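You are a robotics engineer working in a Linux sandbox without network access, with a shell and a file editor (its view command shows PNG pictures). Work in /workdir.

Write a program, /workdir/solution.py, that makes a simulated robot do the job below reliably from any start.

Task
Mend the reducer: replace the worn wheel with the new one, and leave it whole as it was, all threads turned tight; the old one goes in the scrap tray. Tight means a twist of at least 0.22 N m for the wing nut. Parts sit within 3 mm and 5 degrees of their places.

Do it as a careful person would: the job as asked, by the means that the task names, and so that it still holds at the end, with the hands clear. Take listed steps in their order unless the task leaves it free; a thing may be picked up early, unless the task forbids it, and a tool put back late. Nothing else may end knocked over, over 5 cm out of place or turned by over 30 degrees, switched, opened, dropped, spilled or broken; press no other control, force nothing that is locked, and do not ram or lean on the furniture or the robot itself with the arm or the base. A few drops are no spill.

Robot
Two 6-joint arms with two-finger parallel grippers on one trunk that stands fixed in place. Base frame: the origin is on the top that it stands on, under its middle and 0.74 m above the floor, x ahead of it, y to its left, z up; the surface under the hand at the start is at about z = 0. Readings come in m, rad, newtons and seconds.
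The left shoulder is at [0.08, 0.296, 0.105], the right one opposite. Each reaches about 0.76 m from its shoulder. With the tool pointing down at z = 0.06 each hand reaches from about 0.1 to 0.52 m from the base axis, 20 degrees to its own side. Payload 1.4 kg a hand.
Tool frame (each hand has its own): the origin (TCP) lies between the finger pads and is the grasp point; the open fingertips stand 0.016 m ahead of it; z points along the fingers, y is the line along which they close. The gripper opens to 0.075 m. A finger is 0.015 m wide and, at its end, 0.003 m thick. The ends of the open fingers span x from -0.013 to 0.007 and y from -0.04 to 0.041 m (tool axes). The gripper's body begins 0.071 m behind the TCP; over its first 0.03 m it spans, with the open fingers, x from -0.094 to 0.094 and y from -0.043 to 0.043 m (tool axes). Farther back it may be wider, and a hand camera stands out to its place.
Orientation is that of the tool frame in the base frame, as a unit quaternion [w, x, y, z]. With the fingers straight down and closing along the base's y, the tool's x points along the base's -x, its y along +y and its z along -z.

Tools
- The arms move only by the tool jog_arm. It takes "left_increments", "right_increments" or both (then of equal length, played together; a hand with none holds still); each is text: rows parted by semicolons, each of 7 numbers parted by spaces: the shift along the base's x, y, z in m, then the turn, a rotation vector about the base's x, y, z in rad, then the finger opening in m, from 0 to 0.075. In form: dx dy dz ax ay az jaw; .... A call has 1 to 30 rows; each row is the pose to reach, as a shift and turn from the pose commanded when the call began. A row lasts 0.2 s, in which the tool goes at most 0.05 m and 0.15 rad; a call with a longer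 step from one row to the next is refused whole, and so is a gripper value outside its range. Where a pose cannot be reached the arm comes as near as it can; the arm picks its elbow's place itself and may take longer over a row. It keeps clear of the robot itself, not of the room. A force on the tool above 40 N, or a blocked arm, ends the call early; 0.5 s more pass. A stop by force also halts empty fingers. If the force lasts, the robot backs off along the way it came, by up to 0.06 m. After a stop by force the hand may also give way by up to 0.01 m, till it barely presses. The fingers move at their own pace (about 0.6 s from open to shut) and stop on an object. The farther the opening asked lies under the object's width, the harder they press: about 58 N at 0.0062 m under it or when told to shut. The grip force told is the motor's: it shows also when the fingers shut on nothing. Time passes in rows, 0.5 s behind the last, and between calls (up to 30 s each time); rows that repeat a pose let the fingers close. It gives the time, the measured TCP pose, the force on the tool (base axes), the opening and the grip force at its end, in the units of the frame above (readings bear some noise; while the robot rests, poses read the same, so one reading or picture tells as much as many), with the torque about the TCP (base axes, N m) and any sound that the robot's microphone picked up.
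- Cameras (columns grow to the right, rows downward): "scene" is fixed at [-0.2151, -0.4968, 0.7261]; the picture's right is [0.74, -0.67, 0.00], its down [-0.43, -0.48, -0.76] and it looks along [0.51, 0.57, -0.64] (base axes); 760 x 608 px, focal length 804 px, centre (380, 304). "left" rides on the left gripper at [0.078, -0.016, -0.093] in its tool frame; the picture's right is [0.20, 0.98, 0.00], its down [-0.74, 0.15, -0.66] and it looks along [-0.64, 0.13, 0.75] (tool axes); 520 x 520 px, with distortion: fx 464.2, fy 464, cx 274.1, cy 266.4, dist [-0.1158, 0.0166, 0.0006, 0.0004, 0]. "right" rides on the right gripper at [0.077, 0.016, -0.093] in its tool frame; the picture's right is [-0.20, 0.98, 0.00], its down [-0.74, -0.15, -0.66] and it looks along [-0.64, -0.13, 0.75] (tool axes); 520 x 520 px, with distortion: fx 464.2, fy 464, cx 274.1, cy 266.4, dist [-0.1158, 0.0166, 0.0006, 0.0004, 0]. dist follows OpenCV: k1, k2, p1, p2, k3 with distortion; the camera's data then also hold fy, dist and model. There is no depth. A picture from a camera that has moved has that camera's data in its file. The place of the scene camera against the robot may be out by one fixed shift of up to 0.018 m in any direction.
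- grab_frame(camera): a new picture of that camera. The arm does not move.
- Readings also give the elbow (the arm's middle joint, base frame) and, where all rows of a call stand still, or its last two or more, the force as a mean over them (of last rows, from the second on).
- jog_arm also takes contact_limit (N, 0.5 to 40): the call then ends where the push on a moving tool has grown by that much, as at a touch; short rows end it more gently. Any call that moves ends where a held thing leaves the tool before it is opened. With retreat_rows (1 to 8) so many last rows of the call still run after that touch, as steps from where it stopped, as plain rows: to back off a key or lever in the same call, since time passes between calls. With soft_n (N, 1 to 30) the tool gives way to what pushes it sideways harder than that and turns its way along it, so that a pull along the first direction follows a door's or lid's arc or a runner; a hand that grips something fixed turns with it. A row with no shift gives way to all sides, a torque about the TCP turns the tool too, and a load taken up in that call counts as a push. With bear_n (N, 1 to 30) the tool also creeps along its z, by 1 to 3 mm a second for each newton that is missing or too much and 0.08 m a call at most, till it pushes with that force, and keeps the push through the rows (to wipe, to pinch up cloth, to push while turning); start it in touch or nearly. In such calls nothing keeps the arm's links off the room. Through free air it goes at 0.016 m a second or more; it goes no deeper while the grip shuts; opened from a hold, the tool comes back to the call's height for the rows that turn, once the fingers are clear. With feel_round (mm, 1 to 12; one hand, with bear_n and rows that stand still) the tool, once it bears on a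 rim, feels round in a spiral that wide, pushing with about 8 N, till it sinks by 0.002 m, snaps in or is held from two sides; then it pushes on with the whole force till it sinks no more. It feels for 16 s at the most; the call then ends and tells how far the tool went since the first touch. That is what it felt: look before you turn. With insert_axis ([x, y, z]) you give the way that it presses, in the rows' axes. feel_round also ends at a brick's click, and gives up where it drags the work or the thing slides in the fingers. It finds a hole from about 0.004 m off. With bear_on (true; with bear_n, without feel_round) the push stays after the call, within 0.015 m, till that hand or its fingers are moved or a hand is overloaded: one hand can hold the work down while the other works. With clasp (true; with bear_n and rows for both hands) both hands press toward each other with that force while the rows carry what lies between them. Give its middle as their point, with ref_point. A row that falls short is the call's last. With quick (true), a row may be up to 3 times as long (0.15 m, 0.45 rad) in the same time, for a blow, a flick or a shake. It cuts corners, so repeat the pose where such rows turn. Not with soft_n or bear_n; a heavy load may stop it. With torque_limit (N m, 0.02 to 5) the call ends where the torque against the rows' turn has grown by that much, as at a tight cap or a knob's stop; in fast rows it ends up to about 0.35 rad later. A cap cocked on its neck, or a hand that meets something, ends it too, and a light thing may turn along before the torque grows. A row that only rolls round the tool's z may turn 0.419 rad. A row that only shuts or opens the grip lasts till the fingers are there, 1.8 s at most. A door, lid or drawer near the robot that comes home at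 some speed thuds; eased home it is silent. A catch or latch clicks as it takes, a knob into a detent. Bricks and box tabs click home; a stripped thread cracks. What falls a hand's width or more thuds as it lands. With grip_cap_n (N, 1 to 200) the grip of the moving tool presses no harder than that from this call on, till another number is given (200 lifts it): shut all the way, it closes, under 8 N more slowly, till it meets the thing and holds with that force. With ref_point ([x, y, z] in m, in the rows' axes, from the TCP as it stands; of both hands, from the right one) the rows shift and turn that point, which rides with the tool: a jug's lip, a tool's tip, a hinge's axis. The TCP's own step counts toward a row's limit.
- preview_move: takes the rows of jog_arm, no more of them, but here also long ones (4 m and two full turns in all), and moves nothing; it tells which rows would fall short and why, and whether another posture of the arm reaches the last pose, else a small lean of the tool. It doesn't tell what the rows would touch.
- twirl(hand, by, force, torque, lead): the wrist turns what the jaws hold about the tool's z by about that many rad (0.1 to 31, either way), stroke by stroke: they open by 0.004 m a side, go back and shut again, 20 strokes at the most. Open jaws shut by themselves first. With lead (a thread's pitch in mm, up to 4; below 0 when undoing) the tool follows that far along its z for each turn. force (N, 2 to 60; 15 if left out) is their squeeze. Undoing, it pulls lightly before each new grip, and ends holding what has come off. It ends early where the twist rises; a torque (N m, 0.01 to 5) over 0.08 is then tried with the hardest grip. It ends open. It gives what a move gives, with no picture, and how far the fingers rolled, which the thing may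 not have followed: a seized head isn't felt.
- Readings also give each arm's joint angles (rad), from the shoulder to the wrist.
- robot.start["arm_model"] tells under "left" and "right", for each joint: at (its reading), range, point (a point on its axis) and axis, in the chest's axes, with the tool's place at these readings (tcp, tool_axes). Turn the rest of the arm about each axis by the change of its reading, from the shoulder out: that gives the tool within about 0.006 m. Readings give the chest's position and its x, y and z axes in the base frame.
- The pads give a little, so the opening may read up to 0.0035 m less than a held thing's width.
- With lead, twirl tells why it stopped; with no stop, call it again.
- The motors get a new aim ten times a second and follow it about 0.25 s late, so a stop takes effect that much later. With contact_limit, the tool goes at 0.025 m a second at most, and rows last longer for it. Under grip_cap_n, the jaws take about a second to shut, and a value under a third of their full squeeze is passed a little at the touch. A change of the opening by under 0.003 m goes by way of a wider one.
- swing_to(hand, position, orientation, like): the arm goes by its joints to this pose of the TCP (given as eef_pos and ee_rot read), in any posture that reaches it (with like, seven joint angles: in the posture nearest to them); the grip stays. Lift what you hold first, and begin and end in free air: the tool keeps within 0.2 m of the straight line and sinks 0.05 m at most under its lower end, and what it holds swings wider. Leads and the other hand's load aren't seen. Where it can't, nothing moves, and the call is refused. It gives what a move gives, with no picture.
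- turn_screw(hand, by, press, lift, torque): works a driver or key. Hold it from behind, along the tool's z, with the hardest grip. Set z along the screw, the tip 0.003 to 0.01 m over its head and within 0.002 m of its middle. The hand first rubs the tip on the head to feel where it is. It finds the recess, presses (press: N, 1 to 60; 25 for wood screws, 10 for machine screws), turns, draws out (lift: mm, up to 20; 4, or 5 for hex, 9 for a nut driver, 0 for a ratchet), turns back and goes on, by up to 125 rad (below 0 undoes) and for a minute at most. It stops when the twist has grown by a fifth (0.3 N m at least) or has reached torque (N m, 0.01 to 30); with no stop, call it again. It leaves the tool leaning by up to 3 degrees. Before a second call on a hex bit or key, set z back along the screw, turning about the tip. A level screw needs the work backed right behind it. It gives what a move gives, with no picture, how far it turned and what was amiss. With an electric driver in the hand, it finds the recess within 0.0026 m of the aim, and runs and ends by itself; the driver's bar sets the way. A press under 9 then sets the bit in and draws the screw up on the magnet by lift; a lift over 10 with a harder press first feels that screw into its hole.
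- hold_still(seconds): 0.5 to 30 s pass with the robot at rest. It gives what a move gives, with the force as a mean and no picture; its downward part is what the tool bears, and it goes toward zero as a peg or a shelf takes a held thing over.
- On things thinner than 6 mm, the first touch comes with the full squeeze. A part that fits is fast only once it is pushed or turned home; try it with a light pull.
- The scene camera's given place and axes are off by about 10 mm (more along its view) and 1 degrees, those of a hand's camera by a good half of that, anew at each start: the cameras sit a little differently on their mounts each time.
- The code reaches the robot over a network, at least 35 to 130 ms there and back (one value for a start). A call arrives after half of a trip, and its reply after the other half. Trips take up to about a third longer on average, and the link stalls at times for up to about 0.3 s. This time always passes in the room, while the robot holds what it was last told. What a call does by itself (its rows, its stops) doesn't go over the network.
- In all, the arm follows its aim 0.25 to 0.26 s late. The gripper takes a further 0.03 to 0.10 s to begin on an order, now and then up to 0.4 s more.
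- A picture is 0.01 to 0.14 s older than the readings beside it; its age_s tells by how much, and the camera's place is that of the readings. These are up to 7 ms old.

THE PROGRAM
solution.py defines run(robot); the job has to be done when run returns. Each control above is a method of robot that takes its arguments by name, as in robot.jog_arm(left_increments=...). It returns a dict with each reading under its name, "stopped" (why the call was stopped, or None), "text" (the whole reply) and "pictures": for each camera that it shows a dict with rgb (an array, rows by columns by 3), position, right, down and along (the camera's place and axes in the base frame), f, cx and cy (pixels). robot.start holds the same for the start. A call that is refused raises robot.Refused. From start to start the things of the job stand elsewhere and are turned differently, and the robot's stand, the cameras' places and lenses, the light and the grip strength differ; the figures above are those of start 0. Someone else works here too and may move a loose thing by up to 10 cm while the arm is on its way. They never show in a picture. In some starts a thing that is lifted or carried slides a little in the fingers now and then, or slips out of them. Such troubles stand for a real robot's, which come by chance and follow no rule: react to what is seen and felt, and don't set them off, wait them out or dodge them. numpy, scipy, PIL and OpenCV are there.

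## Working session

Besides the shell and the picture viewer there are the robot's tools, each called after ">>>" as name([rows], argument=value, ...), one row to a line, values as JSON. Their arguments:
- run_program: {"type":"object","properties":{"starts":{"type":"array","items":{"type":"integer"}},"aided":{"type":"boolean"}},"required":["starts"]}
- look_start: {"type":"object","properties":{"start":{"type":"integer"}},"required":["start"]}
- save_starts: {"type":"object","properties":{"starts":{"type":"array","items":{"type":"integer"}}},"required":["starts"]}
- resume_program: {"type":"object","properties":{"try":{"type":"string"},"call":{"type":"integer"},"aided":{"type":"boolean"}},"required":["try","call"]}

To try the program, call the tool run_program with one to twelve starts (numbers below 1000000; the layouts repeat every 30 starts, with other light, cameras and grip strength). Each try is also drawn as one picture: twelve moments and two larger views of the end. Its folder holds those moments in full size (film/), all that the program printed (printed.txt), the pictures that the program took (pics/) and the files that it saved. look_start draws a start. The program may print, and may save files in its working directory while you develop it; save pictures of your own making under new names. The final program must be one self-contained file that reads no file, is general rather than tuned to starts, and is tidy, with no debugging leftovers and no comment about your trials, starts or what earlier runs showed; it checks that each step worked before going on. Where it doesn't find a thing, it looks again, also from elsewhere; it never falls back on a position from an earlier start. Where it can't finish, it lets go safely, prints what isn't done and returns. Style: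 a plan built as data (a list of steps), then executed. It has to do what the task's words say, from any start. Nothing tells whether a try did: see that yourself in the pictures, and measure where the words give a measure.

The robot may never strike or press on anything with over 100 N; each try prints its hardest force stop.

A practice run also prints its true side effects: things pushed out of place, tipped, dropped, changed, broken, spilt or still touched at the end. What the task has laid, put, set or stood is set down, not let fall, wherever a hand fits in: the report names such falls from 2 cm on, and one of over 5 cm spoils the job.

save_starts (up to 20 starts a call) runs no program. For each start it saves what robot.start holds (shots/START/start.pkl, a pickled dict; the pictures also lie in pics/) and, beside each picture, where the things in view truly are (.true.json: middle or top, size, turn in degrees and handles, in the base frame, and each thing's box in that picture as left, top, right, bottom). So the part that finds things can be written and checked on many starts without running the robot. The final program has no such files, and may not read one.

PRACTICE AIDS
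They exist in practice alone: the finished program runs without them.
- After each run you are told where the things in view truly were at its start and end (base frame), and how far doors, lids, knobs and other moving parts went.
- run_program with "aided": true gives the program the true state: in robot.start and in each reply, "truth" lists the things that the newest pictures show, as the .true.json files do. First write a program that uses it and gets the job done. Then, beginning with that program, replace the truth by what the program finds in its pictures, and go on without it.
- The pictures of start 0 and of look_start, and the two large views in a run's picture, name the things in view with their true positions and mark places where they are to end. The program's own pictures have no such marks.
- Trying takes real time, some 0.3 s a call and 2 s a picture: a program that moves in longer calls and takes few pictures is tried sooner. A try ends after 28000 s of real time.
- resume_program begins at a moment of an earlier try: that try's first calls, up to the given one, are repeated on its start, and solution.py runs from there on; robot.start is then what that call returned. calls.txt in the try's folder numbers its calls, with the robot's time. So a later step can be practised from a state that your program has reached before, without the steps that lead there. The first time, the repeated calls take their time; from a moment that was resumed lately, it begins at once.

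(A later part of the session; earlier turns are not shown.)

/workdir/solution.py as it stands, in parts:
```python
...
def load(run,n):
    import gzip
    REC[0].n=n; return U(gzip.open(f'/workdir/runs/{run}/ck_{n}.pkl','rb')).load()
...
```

>>> run_program(starts=[321,270,279,265,224,142,325,382,96,102,144,158], aided=true)

```text
start 321: the program ran to its end; ended at 793 s after 550 calls; force stops 0; side effects: none; picture: runs/050_start321/film.png
truly, at the start (base frame, m): keyed shaft middle [0.22, 0.15, 0.047], turned -180.0 degrees; new wheel middle [0.344, 0.147, 0.016], turned 28.0 degrees; side cover middle [0.22, 0.15, 0.061], turned -90.0 degrees; wing nut middle [0.18, 0.19, 0.069], turned -90.0 degrees; wing nut middle [0.26, 0.11, 0.069], turned -90.0 degrees; scrap tray top [0.167, -0.137, 0.004], turned -112.0 degrees; reducer housing middle [0.227, 0.14, 0.036], turned -90.0 degrees; leaflet middle [0.532, 0.03, 0.133], turned -97.0 degrees; scrap tray middle [0.167, -0.137, 0.018], turned -112.0 degrees
truly, at the end (base frame, m): keyed shaft middle [0.22, 0.15, 0.047], turned 180.0 degrees; side cover middle [0.22, 0.15, 0.061], turned -90.0 degrees; wing nut middle [0.18, 0.19, 0.069], turned 85.0 degrees; wing nut middle [0.26, 0.11, 0.069], turned 90.0 degrees; worn wheel middle [0.166, -0.138, 0.02], turned 97.0 degrees; reducer housing middle [0.227, 0.14, 0.036], turned -90.0 degrees; scrap tray middle [0.167, -0.137, 0.018], turned -112.0 degrees; leaflet middle [0.532, 0.03, 0.133], turned -97.0 degrees
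end: call 550, 793 s (real 1480)

start 270: the program ran to its end; ended at 754 s after 547 calls; force stops 0; side effects: none; picture: runs/050_start270/film.png
truly, at the start (base frame, m): keyed shaft middle [0.22, 0.15, 0.047], turned -180.0 degrees; new wheel middle [0.069, 0.161, 0.016], turned 97.0 degrees; side cover middle [0.22, 0.15, 0.061], turned -90.0 degrees; wing nut middle [0.18, 0.19, 0.069], turned -90.0 degrees; wing nut middle [0.26, 0.11, 0.069], turned -90.0 degrees; scrap tray top [0.194, -0.069, 0.004], turned 83.0 degrees; leaflet middle [0.49, 0.27, 0.133], turned -88.0 degrees; reducer housing middle [0.227, 0.14, 0.036], turned -90.0 degrees; scrap tray middle [0.194, -0.069, 0.018], turned 83.0 degrees
truly, at the end (base frame, m): keyed shaft middle [0.22, 0.15, 0.047], turned 180.0 degrees; side cover middle [0.219, 0.15, 0.061], turned -90.0 degrees; wing nut middle [0.18, 0.19, 0.069], turned 83.0 degrees; wing nut middle [0.26, 0.11, 0.069], turned 91.0 degrees; worn wheel middle [0.194, -0.069, 0.02], turned 163.0 degrees; scrap tray top [0.194, -0.069, 0.004], turned 83.0 degrees; reducer housing middle [0.227, 0.14, 0.036], turned -90.0 degrees; leaflet middle [0.49, 0.27, 0.133], turned -88.0 degrees; scrap tray middle [0.194, -0.069, 0.018], turned 83.0 degrees
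fit the new wheel: the new wheel has tipped in the fingers
end: call 547, 754 s (real 1420)

start 279: the program ran to its end; ended at 832 s after 587 calls; force stops 0; side effects: none; picture: runs/050_start279/film.png
truly, at the start (base frame, m): keyed shaft middle [0.22, 0.15, 0.047], turned -180.0 degrees; new wheel middle [0.098, 0.16, 0.016], turned 131.0 degrees; side cover middle [0.22, 0.15, 0.061], turned -90.0 degrees; wing nut middle [0.18, 0.19, 0.069], turned -90.0 degrees; wing nut middle [0.26, 0.11, 0.069], turned -90.0 degrees; scrap tray top [0.177, -0.079, 0.004], turned 141.0 degrees; leaflet middle [0.503, 0.209, 0.133], turned -104.0 degrees; reducer housing middle [0.227, 0.14, 0.036], turned -90.0 degrees; scrap tray middle [0.177, -0.079, 0.018], turned 141.0 degrees
truly, at the end (base frame, m): keyed shaft middle [0.22, 0.15, 0.047], turned 180.0 degrees; side cover middle [0.22, 0.15, 0.061], turned -90.0 degrees; wing nut middle [0.18, 0.19, 0.069], turned 93.0 degrees; wing nut middle [0.26, 0.11, 0.069], turned -82.0 degrees; worn wheel middle [0.176, -0.08, 0.02], turned 151.0 degrees; scrap tray top [0.177, -0.079, 0.004], turned 141.0 degrees; reducer housing middle [0.227, 0.14, 0.036], turned -90.0 degrees; scrap tray middle [0.177, -0.079, 0.018], turned 141.0 degrees; leaflet middle [0.503, 0.209, 0.133], turned -104.0 degrees
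end: call 587, 832 s (real 1660)

start 265: the program ran to its end; ended at 926 s after 665 calls; force stops 0; side effects: none; picture: runs/050_start265/film.png
truly, at the start (base frame, m): keyed shaft middle [0.22, 0.15, 0.047], turned -180.0 degrees; new wheel middle [0.286, -0.018, 0.016], turned 18.0 degrees; side cover middle [0.22, 0.15, 0.061], turned -90.0 degrees; wing nut middle [0.18, 0.19, 0.069], turned -90.0 degrees; wing nut middle [0.26, 0.11, 0.069], turned -90.0 degrees; scrap tray top [0.278, -0.195, 0.004], turned -116.0 degrees; leaflet middle [0.527, 0.208, 0.133], turned -84.0 degrees; scrap tray middle [0.278, -0.195, 0.018], turned -116.0 degrees; reducer housing middle [0.227, 0.14, 0.036], turned -90.0 degrees
truly, at the end (base frame, m): keyed shaft middle [0.22, 0.15, 0.047], turned -180.0 degrees; side cover middle [0.22, 0.15, 0.061], turned -90.0 degrees; wing nut middle [0.26, 0.11, 0.069], turned -81.0 degrees; worn wheel middle [0.278, -0.197, 0.02], turned 104.0 degrees; scrap tray top [0.278, -0.195, 0.004], turned -116.0 degrees; scrap tray middle [0.278, -0.195, 0.018], turned -116.0 degrees; reducer housing middle [0.227, 0.141, 0.036], turned -90.0 degrees; leaflet middle [0.527, 0.208, 0.133], turned -84.0 degrees
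fit the new wheel: the left arm was stopped: stopped in row 28 (left hand): the held thing left the tool; the commanded pose is now the measured one
fit the new wheel: the left arm cannot reach a pose
end: call 665, 926 s (real 1833)

start 224: the program ran to its end; ended at 816 s after 584 calls; force stops 0; side effects: none; picture: runs/050_start224/film.png
truly, at the start (base frame, m): keyed shaft middle [0.22, 0.05, 0.047], turned -180.0 degrees; new wheel middle [0.078, -0.078, 0.016], turned -171.0 degrees; side cover middle [0.22, 0.05, 0.061], turned -90.0 degrees; wing nut middle [0.18, 0.09, 0.069], turned -90.0 degrees; wing nut middle [0.26, 0.01, 0.069], turned -90.0 degrees; scrap tray top [0.247, -0.281, 0.004], turned -61.0 degrees; scrap tray middle [0.247, -0.281, 0.018], turned -61.0 degrees; leaflet middle [0.451, 0.134, 0.133], turned -91.0 degrees; reducer housing middle [0.227, 0.04, 0.036], turned -90.0 degrees
truly, at the end (base frame, m): keyed shaft middle [0.22, 0.05, 0.047], turned 180.0 degrees; side cover middle [0.22, 0.05, 0.061], turned -90.0 degrees; wing nut middle [0.18, 0.09, 0.069], turned 74.0 degrees; wing nut middle [0.26, 0.01, 0.069], turned 85.0 degrees; worn wheel middle [0.25, -0.278, 0.02], turned 129.0 degrees; scrap tray top [0.247, -0.281, 0.004], turned -61.0 degrees; scrap tray middle [0.247, -0.281, 0.018], turned -61.0 degrees; leaflet middle [0.451, 0.134, 0.133], turned -91.0 degrees; reducer housing middle [0.227, 0.04, 0.036], turned -90.0 degrees
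end: call 584, 816 s (real 1560)

start 142: the program ran to its end; ended at 895 s after 618 calls; force stops 0; side effects: none; picture: runs/050_start142/film.png
truly, at the start (base frame, m): keyed shaft middle [0.22, 0.05, 0.047], turned -180.0 degrees; new wheel middle [0.277, -0.136, 0.016], turned 131.0 degrees; side cover middle [0.22, 0.05, 0.061], turned -90.0 degrees; wing nut middle [0.18, 0.09, 0.069], turned -90.0 degrees; wing nut middle [0.26, 0.01, 0.069], turned -90.0 degrees; scrap tray top [0.235, -0.31, 0.004], turned -59.0 degrees; leaflet middle [0.496, 0.15, 0.133], turned -84.0 degrees; scrap tray middle [0.235, -0.31, 0.018], turned -59.0 degrees; reducer housing middle [0.227, 0.04, 0.036], turned -90.0 degrees
truly, at the end (base frame, m): keyed shaft middle [0.22, 0.05, 0.047], turned -180.0 degrees; side cover middle [0.22, 0.05, 0.061], turned -90.0 degrees; wing nut middle [0.18, 0.09, 0.069], turned 78.0 degrees; wing nut middle [0.26, 0.01, 0.069], turned 86.0 degrees; worn wheel middle [0.234, -0.311, 0.02], turned 81.0 degrees; scrap tray top [0.235, -0.31, 0.004], turned -59.0 degrees; scrap tray middle [0.235, -0.31, 0.018], turned -59.0 degrees; reducer housing middle [0.227, 0.04, 0.036], turned -90.0 degrees; leaflet middle [0.496, 0.15, 0.133], turned -84.0 degrees
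end: call 618, 895 s (real 1742)

start 325: the program ran to its end; ended at 832 s after 585 calls; force stops 0; side effects: none; picture: runs/050_start325/film.png
truly, at the start (base frame, m): keyed shaft middle [0.22, 0.15, 0.047], turned -180.0 degrees; new wheel middle [0.286, -0.018, 0.016], turned 18.0 degrees; side cover middle [0.22, 0.15, 0.061], turned -90.0 degrees; wing nut middle [0.18, 0.19, 0.069], turned -90.0 degrees; wing nut middle [0.26, 0.11, 0.069], turned -90.0 degrees; scrap tray top [0.278, -0.195, 0.004], turned -116.0 degrees; leaflet middle [0.527, 0.208, 0.133], turned -84.0 degrees; scrap tray middle [0.278, -0.195, 0.018], turned -116.0 degrees; reducer housing middle [0.227, 0.14, 0.036], turned -90.0 degrees
truly, at the end (base frame, m): keyed shaft middle [0.22, 0.15, 0.047], turned 180.0 degrees; side cover middle [0.22, 0.15, 0.061], turned -90.0 degrees; wing nut middle [0.26, 0.11, 0.069], turned -86.0 degrees; worn wheel middle [0.279, -0.196, 0.02], turned 104.0 degrees; scrap tray top [0.278, -0.195, 0.004], turned -116.0 degrees; scrap tray middle [0.278, -0.195, 0.018], turned -116.0 degrees; reducer housing middle [0.227, 0.141, 0.036], turned -90.0 degrees; leaflet middle [0.527, 0.208, 0.133], turned -84.0 degrees
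end: call 585, 832 s (real 1558)

start 382: the program ran to its end; ended at 872 s after 621 calls; force stops 0; side effects: none; picture: runs/050_start382/film.png
truly, at the start (base frame, m): keyed shaft middle [0.22, 0.05, 0.047], turned -180.0 degrees; new wheel middle [0.277, -0.136, 0.016], turned 131.0 degrees; side cover middle [0.22, 0.05, 0.061], turned -90.0 degrees; wing nut middle [0.18, 0.09, 0.069], turned -90.0 degrees; wing nut middle [0.26, 0.01, 0.069], turned -90.0 degrees; scrap tray top [0.235, -0.31, 0.004], turned -59.0 degrees; leaflet middle [0.496, 0.15, 0.133], turned -84.0 degrees; scrap tray middle [0.235, -0.31, 0.018], turned -59.0 degrees; reducer housing middle [0.227, 0.04, 0.036], turned -90.0 degrees
truly, at the end (base frame, m): keyed shaft middle [0.22, 0.05, 0.047], turned 180.0 degrees; side cover middle [0.22, 0.05, 0.061], turned -90.0 degrees; wing nut middle [0.18, 0.09, 0.069], turned 76.0 degrees; wing nut middle [0.26, 0.01, 0.069], turned 87.0 degrees; worn wheel middle [0.234, -0.31, 0.02], turned 90.0 degrees; scrap tray top [0.235, -0.31, 0.004], turned -59.0 degrees; scrap tray middle [0.235, -0.31, 0.018], turned -59.0 degrees; reducer housing middle [0.227, 0.04, 0.036], turned -90.0 degrees; leaflet middle [0.496, 0.15, 0.133], turned -84.0 degrees
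end: call 621, 872 s (real 1739)

start 96: the program ran to its end; ended at 851 s after 630 calls; force stops 0; side effects: none; picture: runs/050_start96/film.png
truly, at the start (base frame, m): keyed shaft middle [0.22, 0.05, 0.047], turned -180.0 degrees; new wheel middle [0.092, -0.121, 0.016], turned 174.0 degrees; side cover middle [0.22, 0.05, 0.061], turned -90.0 degrees; wing nut middle [0.18, 0.09, 0.069], turned -90.0 degrees; wing nut middle [0.26, 0.01, 0.069], turned -90.0 degrees; scrap tray top [0.221, -0.252, 0.004], turned -92.0 degrees; scrap tray middle [0.221, -0.252, 0.018], turned -92.0 degrees; leaflet middle [0.518, 0.033, 0.133], turned -85.0 degrees; reducer housing middle [0.227, 0.04, 0.036], turned -90.0 degrees
truly, at the end (base frame, m): keyed shaft middle [0.22, 0.05, 0.047], turned -180.0 degrees; side cover middle [0.22, 0.05, 0.061], turned -90.0 degrees; wing nut middle [0.26, 0.01, 0.069], turned 88.0 degrees; worn wheel middle [0.221, -0.255, 0.02], turned 88.0 degrees; scrap tray top [0.221, -0.252, 0.004], turned -92.0 degrees; scrap tray middle [0.221, -0.252, 0.018], turned -92.0 degrees; reducer housing middle [0.227, 0.04, 0.036], turned -90.0 degrees; leaflet middle [0.518, 0.033, 0.133], turned -85.0 degrees
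end: call 630, 851 s (real 1726)

start 102: the program ran to its end; ended at 895 s after 639 calls; force stops 0; side effects: none; picture: runs/050_start102/film.png
truly, at the start (base frame, m): keyed shaft middle [0.22, 0.15, 0.047], turned -180.0 degrees; new wheel middle [0.256, -0.017, 0.016], turned -101.0 degrees; side cover middle [0.22, 0.15, 0.061], turned -90.0 degrees; wing nut middle [0.18, 0.19, 0.069], turned -90.0 degrees; wing nut middle [0.26, 0.11, 0.069], turned -90.0 degrees; scrap tray top [0.226, -0.175, 0.004], turned -95.0 degrees; leaflet middle [0.432, 0.176, 0.133], turned -89.0 degrees; reducer housing middle [0.227, 0.14, 0.036], turned -90.0 degrees; scrap tray middle [0.226, -0.175, 0.018], turned -95.0 degrees
truly, at the end (base frame, m): keyed shaft middle [0.219, 0.149, 0.047], turned 178.0 degrees; side cover middle [0.219, 0.149, 0.061], turned -92.0 degrees; wing nut middle [0.18, 0.19, 0.069], turned 95.0 degrees; wing nut middle [0.258, 0.108, 0.069], turned 94.0 degrees; worn wheel middle [0.226, -0.178, 0.02], turned 96.0 degrees; scrap tray middle [0.226, -0.175, 0.018], turned -95.0 degrees; reducer housing middle [0.226, 0.139, 0.036], turned -92.0 degrees; leaflet middle [0.432, 0.176, 0.133], turned -89.0 degrees
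put the worn wheel in the scrap tray: the right arm was stopped: stopped in row 8 (right hand): the held thing left the tool; the commanded pose is now the measured one
end: call 639, 895 s (real 1746)

start 144: the program ran to its end; ended at 816 s after 569 calls; force stops 0; side effects: none; picture: runs/050_start144/film.png
truly, at the start (base frame, m): keyed shaft middle [0.22, 0.15, 0.047], turned -180.0 degrees; new wheel middle [0.141, -0.003, 0.016], turned 110.0 degrees; side cover middle [0.22, 0.15, 0.061], turned -90.0 degrees; wing nut middle [0.18, 0.19, 0.069], turned -90.0 degrees; wing nut middle [0.26, 0.11, 0.069], turned -90.0 degrees; reducer housing middle [0.227, 0.14, 0.036], turned -90.0 degrees; leaflet middle [0.431, 0.116, 0.133], turned -89.0 degrees; scrap tray middle [0.214, -0.205, 0.018], turned -106.0 degrees
truly, at the end (base frame, m): keyed shaft middle [0.22, 0.15, 0.047], turned 180.0 degrees; side cover middle [0.22, 0.15, 0.061], turned -90.0 degrees; wing nut middle [0.18, 0.19, 0.069], turned 95.0 degrees; wing nut middle [0.26, 0.11, 0.069], turned -86.0 degrees; scrap tray middle [0.214, -0.205, 0.018], turned -106.0 degrees; reducer housing middle [0.227, 0.14, 0.036], turned -90.0 degrees; leaflet middle [0.431, 0.116, 0.133], turned -89.0 degrees
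end: call 569, 816 s (real 1541)

start 158: the program ran to its end; ended at 761 s after 560 calls; force stops 0; side effects: none; picture: runs/050_start158/film.png
truly, at the start (base frame, m): keyed shaft middle [0.22, -0.15, 0.047], turned -180.0 degrees; new wheel middle [0.318, -0.002, 0.016], turned -90.0 degrees; side cover middle [0.22, -0.15, 0.061], turned -90.0 degrees; wing nut middle [0.18, -0.11, 0.069], turned -90.0 degrees; wing nut middle [0.26, -0.19, 0.069], turned -90.0 degrees; reducer housing middle [0.227, -0.16, 0.036], turned -90.0 degrees; leaflet middle [0.544, -0.083, 0.133], turned -93.0 degrees; scrap tray middle [0.189, -0.511, 0.018], turned -103.0 degrees
truly, at the end (base frame, m): keyed shaft middle [0.22, -0.15, 0.047], turned 180.0 degrees; side cover middle [0.22, -0.15, 0.061], turned -91.0 degrees; wing nut middle [0.181, -0.11, 0.069], turned 11.0 degrees; wing nut middle [0.26, -0.191, 0.069], turned 174.0 degrees; worn wheel middle [0.189, -0.513, 0.02], turned 76.0 degrees; scrap tray top [0.189, -0.511, 0.004], turned -103.0 degrees; reducer housing middle [0.227, -0.16, 0.036], turned -91.0 degrees; scrap tray middle [0.189, -0.511, 0.018], turned -103.0 degrees; leaflet middle [0.544, -0.083, 0.133], turned -93.0 degrees
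end: call 560, 761 s (real 1552)
```

```bash
cd /workdir && for r in 265 325 96; do grep "on_peg.*first wing" runs/050_start$r/log.txt | tail -1 | cut -c1-170; done; grep "follow.*worn" runs/050_start144/log.txt | tail -1 | cut -c1-170; grep -v preview runs/050_start265/log.txt | grep -B9 -A14 "cannot reach" | cut -c1-175
```

```text
[571 790s] on_peg True sc 0.78/0.80/0.78 n121 first wing nut [180.1 182.4  58.1] y89.6 l0.0 TRUE [180 190 58] y90.0 l0
[505 705s] on_peg True sc 0.77/0.77/0.77 n121 first wing nut [180.4 183.2  58.5] y-87.3 l0.0 TRUE [180 190 58] y-87.0 l0
[529 709s] on_peg True sc 0.77/0.77/0.77 n119 first wing nut [174.9  83.9  57.8] y76.2 l0.0 TRUE [180 90 58] y76.0 l0
[296 457s]  follow True sc 0.73 n210 worn wheel [ 212.6 -207.3    3.3] y-85.4 l0.0 TRUE [213 -207 4] y94.0 l0
[330 491s]   travel  left hand [211.1 138.9 133. ] y-47.4 l0.1 w 74.7 calls 1
[332 493s]   travel  left hand [225.9  75.9 133.9] y-53.9 l0.2 w 74.7 calls 1
[334 495s]   travel  left hand [210.4  50.2 133.5] y-8.1 l0.9 w 74.7 calls 1
[336 498s]   travel  left hand [254.1  85.9 135.1] y-99.2 l0.5 w 74.7 calls 1
[337 498s]   any_pose sc 0.57 n917 tilt 50 [250.1  35.3  34.1]  TRUE [251 42 -8] y160.0 l50
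[337 498s]  survey True new wheel [251.   46.6  24.4] y126.6 l49.5
[337 498s] find True new wheel [251.   46.6  24.4] y126.6 l49.5
[337 498s] stand_up new wheel ...
[338 498s]  first_clear hand [248.3  23.5  49.4] y-85.7 l21.2 w 29.3 cost 0.31 of best 0.30 part tilt 30
[339 505s]   !!!! TROUBLE the left arm cannot reach a pose
[339 505s] recover  ...
[341 507s]  travel  left hand [247.4  18.6 114.5] y-85.7 l0.6 w 53.7 calls 1
[341 507s] recover 
[342 510s] travel  left hand [181.7 142.5 135.4] y-0.3 l0.4 w 74.7 calls 1
[343 510s] sight True sc 0.91 n260 reducer [220.  142.8   0. ] y-0.6 l0.0 TRUE [220 150 4] y-180.0 l0
[343 510s] key_turn 0 seat 180  TRUE [220 150 4] y-180.0 l0
[344 512s]  travel  left hand [191.1 171.6 135.6] y-44.3 l0.4 w 74.7 calls 1
[345 512s]  sight True sc 0.95 n255 reducer [220.1 142.9   0. ] y-0.7 l0.0 TRUE [220 150 4] y-180.0 l0
[345 512s]  on_peg False sc 0.23/0.20/0.23 n155 new wheel [251.   46.6  24.4] y126.6 l49.5 TRUE [251 42 -8] y160.0 l50
[345 512s] fell_back False new wheel [251.   46.6  24.4] y126.6 l49.5
[345 512s] find new wheel ...
[345 512s]  survey new wheel ...
[346 515s]   travel  left hand [226.8  79.  137.2] y-53.6 l0.3 w 74.7 calls 1
[348 516s]   travel  left hand [222.5  78.3 133.6] y-53.8 l0.4 w 74.7 calls 1
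```

```bash
cd /workdir && cat src/*.py > solution.py && python3 -c "import ast;ast.parse(open('solution.py').read())"; awk 'length>120' solution.py | wc -l; cp solution.py dev/final_051.py; cp -r src dev/src_051; sed -n 1,32p solution.py
```

```text
0
"""Change the worn wheel of a worm reducer.

The job is a list of steps (make_plan, at the end), which run() works through.  Things are found
by laying the edges of their shapes on the pictures of the hand cameras, and the same pictures of
the reducer tell each arm where its tool truly is.  Every step looks or feels whether it worked;
after a mishap the hand gets clear, the part is looked for anew and the step is tried again.

Lengths are in millimetres and angles in radians; metres appear only in the
calls to the robot.  A pose is a 4 x 4 matrix.
"""
import copy
import itertools
import re
from collections import namedtuple

import cv2
import numpy as np
from scipy.spatial import ConvexHull
from scipy.spatial.transform import Rotation


# ---------------------------------------------------------------- geometry

DEG = np.pi / 180
UP = np.array([0.0, 0.0, 1.0])
DOWN = np.diag([-1.0, 1.0, -1.0])


class Trouble(Exception):
    """A step did not work."""
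```

>>> run_program(starts=[426,428,430,433,434,435,437,438,439,440,441,442])

```text
start 426: the program ran to its end; ended at 835 s after 587 calls; force stops 0; side effects: none; picture: runs/051_start426/film.png
truly, at the start (base frame, m): keyed shaft middle [0.22, 0.05, 0.047], turned -180.0 degrees; new wheel middle [0.092, -0.121, 0.016], turned 174.0 degrees; side cover middle [0.22, 0.05, 0.061], turned -90.0 degrees; wing nut middle [0.18, 0.09, 0.069], turned -90.0 degrees; wing nut middle [0.26, 0.01, 0.069], turned -90.0 degrees; scrap tray top [0.221, -0.252, 0.004], turned -92.0 degrees; scrap tray middle [0.221, -0.252, 0.018], turned -92.0 degrees; leaflet middle [0.518, 0.033, 0.133], turned -85.0 degrees; reducer housing middle [0.227, 0.04, 0.036], turned -90.0 degrees
truly, at the end (base frame, m): keyed shaft middle [0.22, 0.05, 0.047], turned 180.0 degrees; side cover middle [0.22, 0.05, 0.061], turned -90.0 degrees; wing nut middle [0.18, 0.09, 0.069], turned 77.0 degrees; wing nut middle [0.26, 0.01, 0.069], turned 86.0 degrees; worn wheel middle [0.221, -0.253, 0.02], turned 78.0 degrees; scrap tray top [0.221, -0.252, 0.004], turned -92.0 degrees; scrap tray middle [0.221, -0.252, 0.018], turned -92.0 degrees; reducer housing middle [0.227, 0.04, 0.036], turned -90.0 degrees; leaflet middle [0.518, 0.033, 0.133], turned -85.0 degrees
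The reducer is mended.

start 428: the program ran to its end; ended at 715 s after 514 calls; force stops 0; side effects: none; picture: runs/051_start428/film.png
truly, at the start (base frame, m): keyed shaft middle [0.22, -0.15, 0.047], turned -180.0 degrees; new wheel middle [0.318, -0.002, 0.016], turned -90.0 degrees; side cover middle [0.22, -0.15, 0.061], turned -90.0 degrees; wing nut middle [0.18, -0.11, 0.069], turned -90.0 degrees; wing nut middle [0.26, -0.19, 0.069], turned -90.0 degrees; scrap tray top [0.189, -0.511, 0.004], turned -103.0 degrees; reducer housing middle [0.227, -0.16, 0.036], turned -90.0 degrees; leaflet middle [0.544, -0.083, 0.133], turned -93.0 degrees; scrap tray middle [0.189, -0.511, 0.018], turned -103.0 degrees
truly, at the end (base frame, m): keyed shaft middle [0.22, -0.15, 0.047], turned -180.0 degrees; side cover middle [0.22, -0.15, 0.061], turned -90.0 degrees; wing nut middle [0.18, -0.11, 0.069], turned 15.0 degrees; wing nut middle [0.26, -0.19, 0.069], turned -11.0 degrees; worn wheel middle [0.188, -0.511, 0.02], turned 77.0 degrees; reducer housing middle [0.227, -0.159, 0.036], turned -90.0 degrees; scrap tray middle [0.189, -0.511, 0.018], turned -103.0 degrees; leaflet middle [0.544, -0.083, 0.133], turned -93.0 degrees
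The reducer is mended.

start 430: the program ran to its end; ended at 829 s after 587 calls; force stops 0; side effects: none; picture: runs/051_start430/film.png
truly, at the start (base frame, m): keyed shaft middle [0.22, 0.15, 0.047], turned -180.0 degrees; new wheel middle [0.199, 0.012, 0.016], turned 126.0 degrees; side cover middle [0.22, 0.15, 0.061], turned -90.0 degrees; wing nut middle [0.18, 0.19, 0.069], turned -90.0 degrees; wing nut middle [0.26, 0.11, 0.069], turned -90.0 degrees; scrap tray top [0.336, -0.199, 0.004], turned -123.0 degrees; scrap tray middle [0.336, -0.199, 0.018], turned -123.0 degrees; reducer housing middle [0.227, 0.14, 0.036], turned -90.0 degrees; leaflet middle [0.465, 0.17, 0.133], turned -100.0 degrees
truly, at the end (base frame, m): keyed shaft middle [0.22, 0.15, 0.047], turned 180.0 degrees; side cover middle [0.22, 0.15, 0.061], turned -90.0 degrees; wing nut middle [0.18, 0.19, 0.069], turned 91.0 degrees; wing nut middle [0.26, 0.11, 0.069], turned -85.0 degrees; worn wheel middle [0.337, -0.2, 0.02], turned 87.0 degrees; scrap tray top [0.336, -0.199, 0.004], turned -123.0 degrees; scrap tray middle [0.336, -0.199, 0.018], turned -123.0 degrees; reducer housing middle [0.227, 0.14, 0.036], turned -90.0 degrees; leaflet middle [0.465, 0.17, 0.133], turned -100.0 degrees
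The reducer is mended.

start 433: the program ran to its end; ended at 887 s after 649 calls; force stops 0; side effects: none; picture: runs/051_start433/film.png
truly, at the start (base frame, m): keyed shaft middle [0.22, 0.05, 0.047], turned -180.0 degrees; new wheel middle [0.256, -0.101, 0.016], turned 32.0 degrees; side cover middle [0.22, 0.05, 0.061], turned -90.0 degrees; wing nut middle [0.18, 0.09, 0.069], turned -90.0 degrees; wing nut middle [0.26, 0.01, 0.069], turned -90.0 degrees; scrap tray top [0.309, -0.249, 0.004], turned -89.0 degrees; scrap tray middle [0.309, -0.249, 0.018], turned -89.0 degrees; leaflet middle [0.473, 0.137, 0.133], turned -81.0 degrees; reducer housing middle [0.227, 0.04, 0.036], turned -90.0 degrees
truly, at the end (base frame, m): keyed shaft middle [0.22, 0.05, 0.047], turned -180.0 degrees; side cover middle [0.22, 0.05, 0.061], turned -90.0 degrees; wing nut middle [0.18, 0.09, 0.069], turned 71.0 degrees; wing nut middle [0.26, 0.01, 0.069], turned 76.0 degrees; worn wheel middle [0.312, -0.25, 0.02], turned 121.0 degrees; scrap tray top [0.309, -0.249, 0.004], turned -89.0 degrees; scrap tray middle [0.309, -0.249, 0.018], turned -89.0 degrees; leaflet middle [0.473, 0.137, 0.133], turned -81.0 degrees; reducer housing middle [0.227, 0.04, 0.036], turned -90.0 degrees
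put on the first wing nut: the first wing nut is not where it was
The reducer is mended.

start 434: the program ran to its end; ended at 802 s after 583 calls; force stops 0; side effects: none; picture: runs/051_start434/film.png
truly, at the start (base frame, m): keyed shaft middle [0.22, 0.05, 0.047], turned -180.0 degrees; new wheel middle [0.078, -0.078, 0.016], turned -171.0 degrees; side cover middle [0.22, 0.05, 0.061], turned -90.0 degrees; wing nut middle [0.18, 0.09, 0.069], turned -90.0 degrees; wing nut middle [0.26, 0.01, 0.069], turned -90.0 degrees; scrap tray top [0.247, -0.281, 0.004], turned -61.0 degrees; scrap tray middle [0.247, -0.281, 0.018], turned -61.0 degrees; leaflet middle [0.451, 0.134, 0.133], turned -91.0 degrees; reducer housing middle [0.227, 0.04, 0.036], turned -90.0 degrees
truly, at the end (base frame, m): keyed shaft middle [0.22, 0.05, 0.047], turned 180.0 degrees; side cover middle [0.22, 0.05, 0.061], turned -90.0 degrees; wing nut middle [0.18, 0.09, 0.069], turned 76.0 degrees; wing nut middle [0.26, 0.01, 0.069], turned 84.0 degrees; worn wheel middle [0.251, -0.282, 0.02], turned 108.0 degrees; scrap tray top [0.247, -0.281, 0.004], turned -61.0 degrees; scrap tray middle [0.247, -0.281, 0.018], turned -61.0 degrees; leaflet middle [0.451, 0.134, 0.133], turned -91.0 degrees; reducer housing middle [0.227, 0.04, 0.036], turned -90.0 degrees
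The reducer is mended.

start 435: the program ran to its end; ended at 803 s after 575 calls; force stops 0; side effects: none; picture: runs/051_start435/film.png
truly, at the start (base frame, m): keyed shaft middle [0.22, 0.15, 0.047], turned -180.0 degrees; new wheel middle [0.344, 0.152, 0.016], turned 9.0 degrees; side cover middle [0.22, 0.15, 0.061], turned -90.0 degrees; wing nut middle [0.18, 0.19, 0.069], turned -90.0 degrees; wing nut middle [0.26, 0.11, 0.069], turned -90.0 degrees; scrap tray top [0.174, -0.099, 0.004], turned 100.0 degrees; leaflet middle [0.539, 0.143, 0.133], turned -88.0 degrees; reducer housing middle [0.227, 0.14, 0.036], turned -90.0 degrees; scrap tray middle [0.174, -0.099, 0.018], turned 100.0 degrees
truly, at the end (base frame, m): keyed shaft middle [0.22, 0.15, 0.047], turned 180.0 degrees; side cover middle [0.22, 0.15, 0.061], turned -90.0 degrees; wing nut middle [0.18, 0.19, 0.069], turned 91.0 degrees; wing nut middle [0.26, 0.11, 0.069], turned 92.0 degrees; worn wheel middle [0.174, -0.1, 0.02], turned 150.0 degrees; reducer housing middle [0.227, 0.14, 0.036], turned -90.0 degrees; scrap tray middle [0.174, -0.099, 0.018], turned 100.0 degrees; leaflet middle [0.539, 0.143, 0.133], turned -88.0 degrees
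The reducer is mended.

start 437: the program ran to its end; ended at 745 s after 565 calls; force stops 0; side effects: none; picture: runs/051_start437/film.png
truly, at the start (base frame, m): keyed shaft middle [0.22, -0.15, 0.047], turned -180.0 degrees; new wheel middle [0.162, -0.023, 0.016], turned 53.0 degrees; side cover middle [0.22, -0.15, 0.061], turned -90.0 degrees; wing nut middle [0.18, -0.11, 0.069], turned -90.0 degrees; wing nut middle [0.26, -0.19, 0.069], turned -90.0 degrees; scrap tray top [0.185, -0.517, 0.004], turned -123.0 degrees; leaflet middle [0.514, -0.207, 0.133], turned -86.0 degrees; reducer housing middle [0.227, -0.16, 0.036], turned -90.0 degrees; scrap tray middle [0.185, -0.517, 0.018], turned -123.0 degrees
truly, at the end (base frame, m): keyed shaft middle [0.22, -0.15, 0.047], turned 180.0 degrees; side cover middle [0.22, -0.15, 0.061], turned -90.0 degrees; wing nut middle [0.18, -0.11, 0.069], turned 16.0 degrees; wing nut middle [0.26, -0.19, 0.069], turned 167.0 degrees; worn wheel middle [0.183, -0.514, 0.02], turned 77.0 degrees; reducer housing middle [0.227, -0.159, 0.036], turned -90.0 degrees; scrap tray middle [0.185, -0.517, 0.018], turned -123.0 degrees; leaflet middle [0.514, -0.207, 0.133], turned -86.0 degrees
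The reducer is mended.

start 438: the program ran to its end; ended at 933 s after 640 calls; force stops 0; side effects: none; picture: runs/051_start438/film.png
truly, at the start (base frame, m): keyed shaft middle [0.22, 0.05, 0.047], turned -180.0 degrees; new wheel middle [0.2, -0.091, 0.016], turned 124.0 degrees; side cover middle [0.22, 0.05, 0.061], turned -90.0 degrees; wing nut middle [0.18, 0.09, 0.069], turned -90.0 degrees; wing nut middle [0.26, 0.01, 0.069], turned -90.0 degrees; scrap tray top [0.304, -0.261, 0.004], turned -82.0 degrees; scrap tray middle [0.304, -0.261, 0.018], turned -82.0 degrees; leaflet middle [0.545, 0.126, 0.133], turned -88.0 degrees; reducer housing middle [0.227, 0.04, 0.036], turned -90.0 degrees
truly, at the end (base frame, m): keyed shaft middle [0.22, 0.05, 0.047], turned 180.0 degrees; side cover middle [0.22, 0.05, 0.061], turned -90.0 degrees; wing nut middle [0.18, 0.09, 0.069], turned 73.0 degrees; wing nut middle [0.26, 0.01, 0.069], turned 81.0 degrees; worn wheel middle [0.302, -0.263, 0.02], turned 87.0 degrees; scrap tray top [0.304, -0.261, 0.004], turned -82.0 degrees; scrap tray middle [0.304, -0.261, 0.018], turned -82.0 degrees; reducer housing middle [0.227, 0.04, 0.036], turned -90.0 degrees; leaflet middle [0.545, 0.126, 0.133], turned -88.0 degrees
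fit the cover: the left arm was stopped: stopped in row 10 (left hand): the held thing left the tool; the commanded pose is now the measured one
The reducer is mended.

start 439: the program ran to its end; ended at 874 s after 623 calls; force stops 0; side effects: none; picture: runs/051_start439/film.png
truly, at the start (base frame, m): keyed shaft middle [0.22, 0.15, 0.047], turned -180.0 degrees; new wheel middle [0.335, -0.015, 0.016], turned 113.0 degrees; side cover middle [0.22, 0.15, 0.061], turned -90.0 degrees; wing nut middle [0.18, 0.19, 0.069], turned -90.0 degrees; wing nut middle [0.26, 0.11, 0.069], turned -90.0 degrees; scrap tray top [0.337, -0.194, 0.004], turned -105.0 degrees; leaflet middle [0.505, 0.205, 0.133], turned -91.0 degrees; scrap tray middle [0.337, -0.194, 0.018], turned -105.0 degrees; reducer housing middle [0.227, 0.14, 0.036], turned -90.0 degrees
truly, at the end (base frame, m): keyed shaft middle [0.22, 0.15, 0.047], turned 180.0 degrees; side cover middle [0.22, 0.15, 0.061], turned -90.0 degrees; wing nut middle [0.26, 0.11, 0.069], turned -93.0 degrees; worn wheel middle [0.339, -0.195, 0.02], turned 94.0 degrees; scrap tray top [0.337, -0.194, 0.004], turned -105.0 degrees; scrap tray middle [0.337, -0.194, 0.018], turned -105.0 degrees; reducer housing middle [0.227, 0.14, 0.036], turned -90.0 degrees; leaflet middle [0.505, 0.205, 0.133], turned -91.0 degrees
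fit the cover: the cover is not where it was
The reducer is mended.

start 440: the program ran to its end; ended at 916 s after 652 calls; force stops 0; side effects: none; picture: runs/051_start440/film.png
truly, at the start (base frame, m): keyed shaft middle [0.22, 0.1, 0.047], turned -180.0 degrees; new wheel middle [0.251, -0.071, 0.016], turned -124.0 degrees; side cover middle [0.22, 0.1, 0.061], turned -90.0 degrees; wing nut middle [0.18, 0.14, 0.069], turned -90.0 degrees; wing nut middle [0.26, 0.06, 0.069], turned -90.0 degrees; scrap tray top [0.216, -0.239, 0.004], turned -78.0 degrees; leaflet middle [0.542, 0.185, 0.133], turned -94.0 degrees; scrap tray middle [0.216, -0.239, 0.018], turned -78.0 degrees; reducer housing middle [0.227, 0.09, 0.036], turned -90.0 degrees
truly, at the end (base frame, m): keyed shaft middle [0.22, 0.1, 0.047], turned 180.0 degrees; side cover middle [0.22, 0.1, 0.061], turned -90.0 degrees; wing nut middle [0.18, 0.14, 0.069], turned 85.0 degrees; wing nut middle [0.26, 0.06, 0.069], turned 87.0 degrees; worn wheel middle [0.218, -0.24, 0.02], turned 111.0 degrees; scrap tray top [0.216, -0.239, 0.004], turned -78.0 degrees; scrap tray middle [0.216, -0.239, 0.018], turned -78.0 degrees; reducer housing middle [0.227, 0.09, 0.036], turned -90.0 degrees; leaflet middle [0.542, 0.185, 0.133], turned -94.0 degrees
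The reducer is mended.

start 441: the program ran to its end; ended at 771 s after 568 calls; force stops 0; side effects: none; picture: runs/051_start441/film.png
truly, at the start (base frame, m): keyed shaft middle [0.22, 0.15, 0.047], turned -180.0 degrees; new wheel middle [0.344, 0.147, 0.016], turned 28.0 degrees; side cover middle [0.22, 0.15, 0.061], turned -90.0 degrees; wing nut middle [0.18, 0.19, 0.069], turned -90.0 degrees; wing nut middle [0.26, 0.11, 0.069], turned -90.0 degrees; scrap tray top [0.167, -0.137, 0.004], turned -112.0 degrees; reducer housing middle [0.227, 0.14, 0.036], turned -90.0 degrees; leaflet middle [0.532, 0.03, 0.133], turned -97.0 degrees; scrap tray middle [0.167, -0.137, 0.018], turned -112.0 degrees
truly, at the end (base frame, m): keyed shaft middle [0.22, 0.15, 0.047], turned 180.0 degrees; side cover middle [0.22, 0.15, 0.061], turned -90.0 degrees; wing nut middle [0.18, 0.19, 0.069], turned 87.0 degrees; wing nut middle [0.26, 0.11, 0.069], turned -97.0 degrees; worn wheel middle [0.167, -0.137, 0.02], turned -153.0 degrees; scrap tray top [0.167, -0.137, 0.004], turned -112.0 degrees; reducer housing middle [0.227, 0.14, 0.036], turned -90.0 degrees; scrap tray middle [0.167, -0.137, 0.018], turned -112.0 degrees; leaflet middle [0.532, 0.03, 0.133], turned -97.0 degrees
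The reducer is mended.

start 442: the program ran to its end; ended at 896 s after 671 calls; force stops 0; side effects: none; picture: runs/051_start442/film.png
truly, at the start (base frame, m): keyed shaft middle [0.22, 0.05, 0.047], turned -180.0 degrees; new wheel middle [0.277, -0.136, 0.016], turned 131.0 degrees; side cover middle [0.22, 0.05, 0.061], turned -90.0 degrees; wing nut middle [0.18, 0.09, 0.069], turned -90.0 degrees; wing nut middle [0.26, 0.01, 0.069], turned -90.0 degrees; scrap tray top [0.235, -0.31, 0.004], turned -59.0 degrees; leaflet middle [0.496, 0.15, 0.133], turned -84.0 degrees; scrap tray middle [0.235, -0.31, 0.018], turned -59.0 degrees; reducer housing middle [0.227, 0.04, 0.036], turned -90.0 degrees
truly, at the end (base frame, m): keyed shaft middle [0.22, 0.05, 0.047], turned 180.0 degrees; side cover middle [0.22, 0.05, 0.061], turned -90.0 degrees; wing nut middle [0.26, 0.01, 0.069], turned 86.0 degrees; worn wheel middle [0.234, -0.312, 0.02], turned 100.0 degrees; scrap tray top [0.235, -0.31, 0.004], turned -59.0 degrees; scrap tray middle [0.235, -0.31, 0.018], turned -59.0 degrees; reducer housing middle [0.227, 0.04, 0.036], turned -90.0 degrees; leaflet middle [0.496, 0.15, 0.133], turned -84.0 degrees
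The reducer is mended.
```

```bash
cd /workdir && ls runs/051_start439/film | tail -3; cat > dev/ends.py <<'EOF'
import sys,glob,cv2,numpy as np
ims=[]
for r in sys.argv[1:]:
    d='runs/'+r.replace('_','_start'); im=cv2.imread(d+'/film.png')[600:1000,70:570]
    f=sorted(glob.glob(d+'/pics/*.png'))[-1]; b=cv2.resize(cv2.imread(f),(400,400),interpolation=cv2.INTER_AREA)
    im=np.hstack([im,b]); im=np.uint8(255*(im/255.)**0.7); cv2.putText(im,r,(3,392),0,0.6,(0,255,255),1); ims.append(im)
cv2.imwrite('pics/a.png',np.vstack(ims))
EOF
python3 dev/ends.py 051_439 051_442
```

```text
09_684s.png
10_759s.png
11_874s.png
```

View /workdir/pics/a.png

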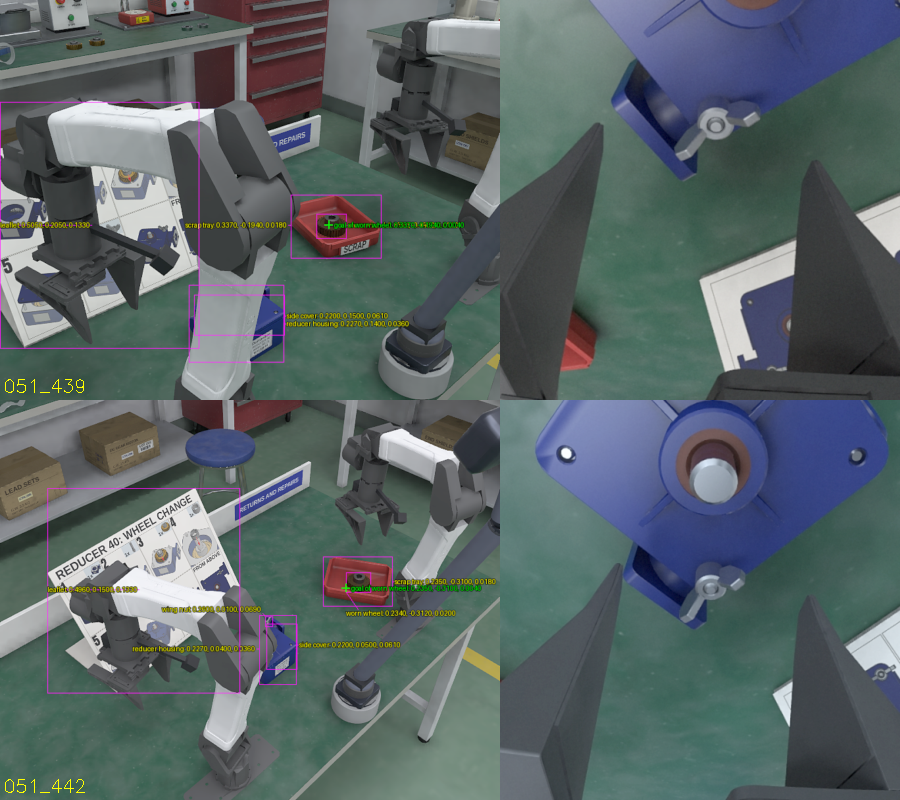

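```bash
cd /workdir && cat > dev/first.py <<'EOF'
# the last picture of each run taken over the first stud
import sys,glob,json,cv2,numpy as np
ims=[]
for a in sys.argv[1:]:
    r,x,y=a.split(':'); P=np.array([float(x),float(y),69])/1000; best=None
    for f in sorted(glob.glob('runs/'+r.replace('_','_start')+'/pics/*.json')):
        if 'scene' in f: continue
        j=json.load(open(f)); v=np.array([j['right'],j['down'],j['along']])@(P-j['position']); u=v[:2]/v[2]*j['f']+[j['cx'],j['cy']]
        if v[2]<0.19 and 190<u[0]<360 and 60<u[1]<300: best=f
    im=cv2.resize(cv2.imread(best[:-5]+'.png')[20:340,110:430],(260,260),interpolation=cv2.INTER_AREA); im=np.uint8(255*(im/255.)**0.7)
    cv2.putText(im,r+':'+best.split('/')[-1][:3],(3,252),0,0.5,(0,255,255),1); ims.append(im)
cv2.imwrite('pics/a.png',np.hstack(ims))
EOF
python3 dev/first.py 051_439:180:190 051_442:180:90; cmp solution.py dev/final_051.py
```

```text
(no output)
```

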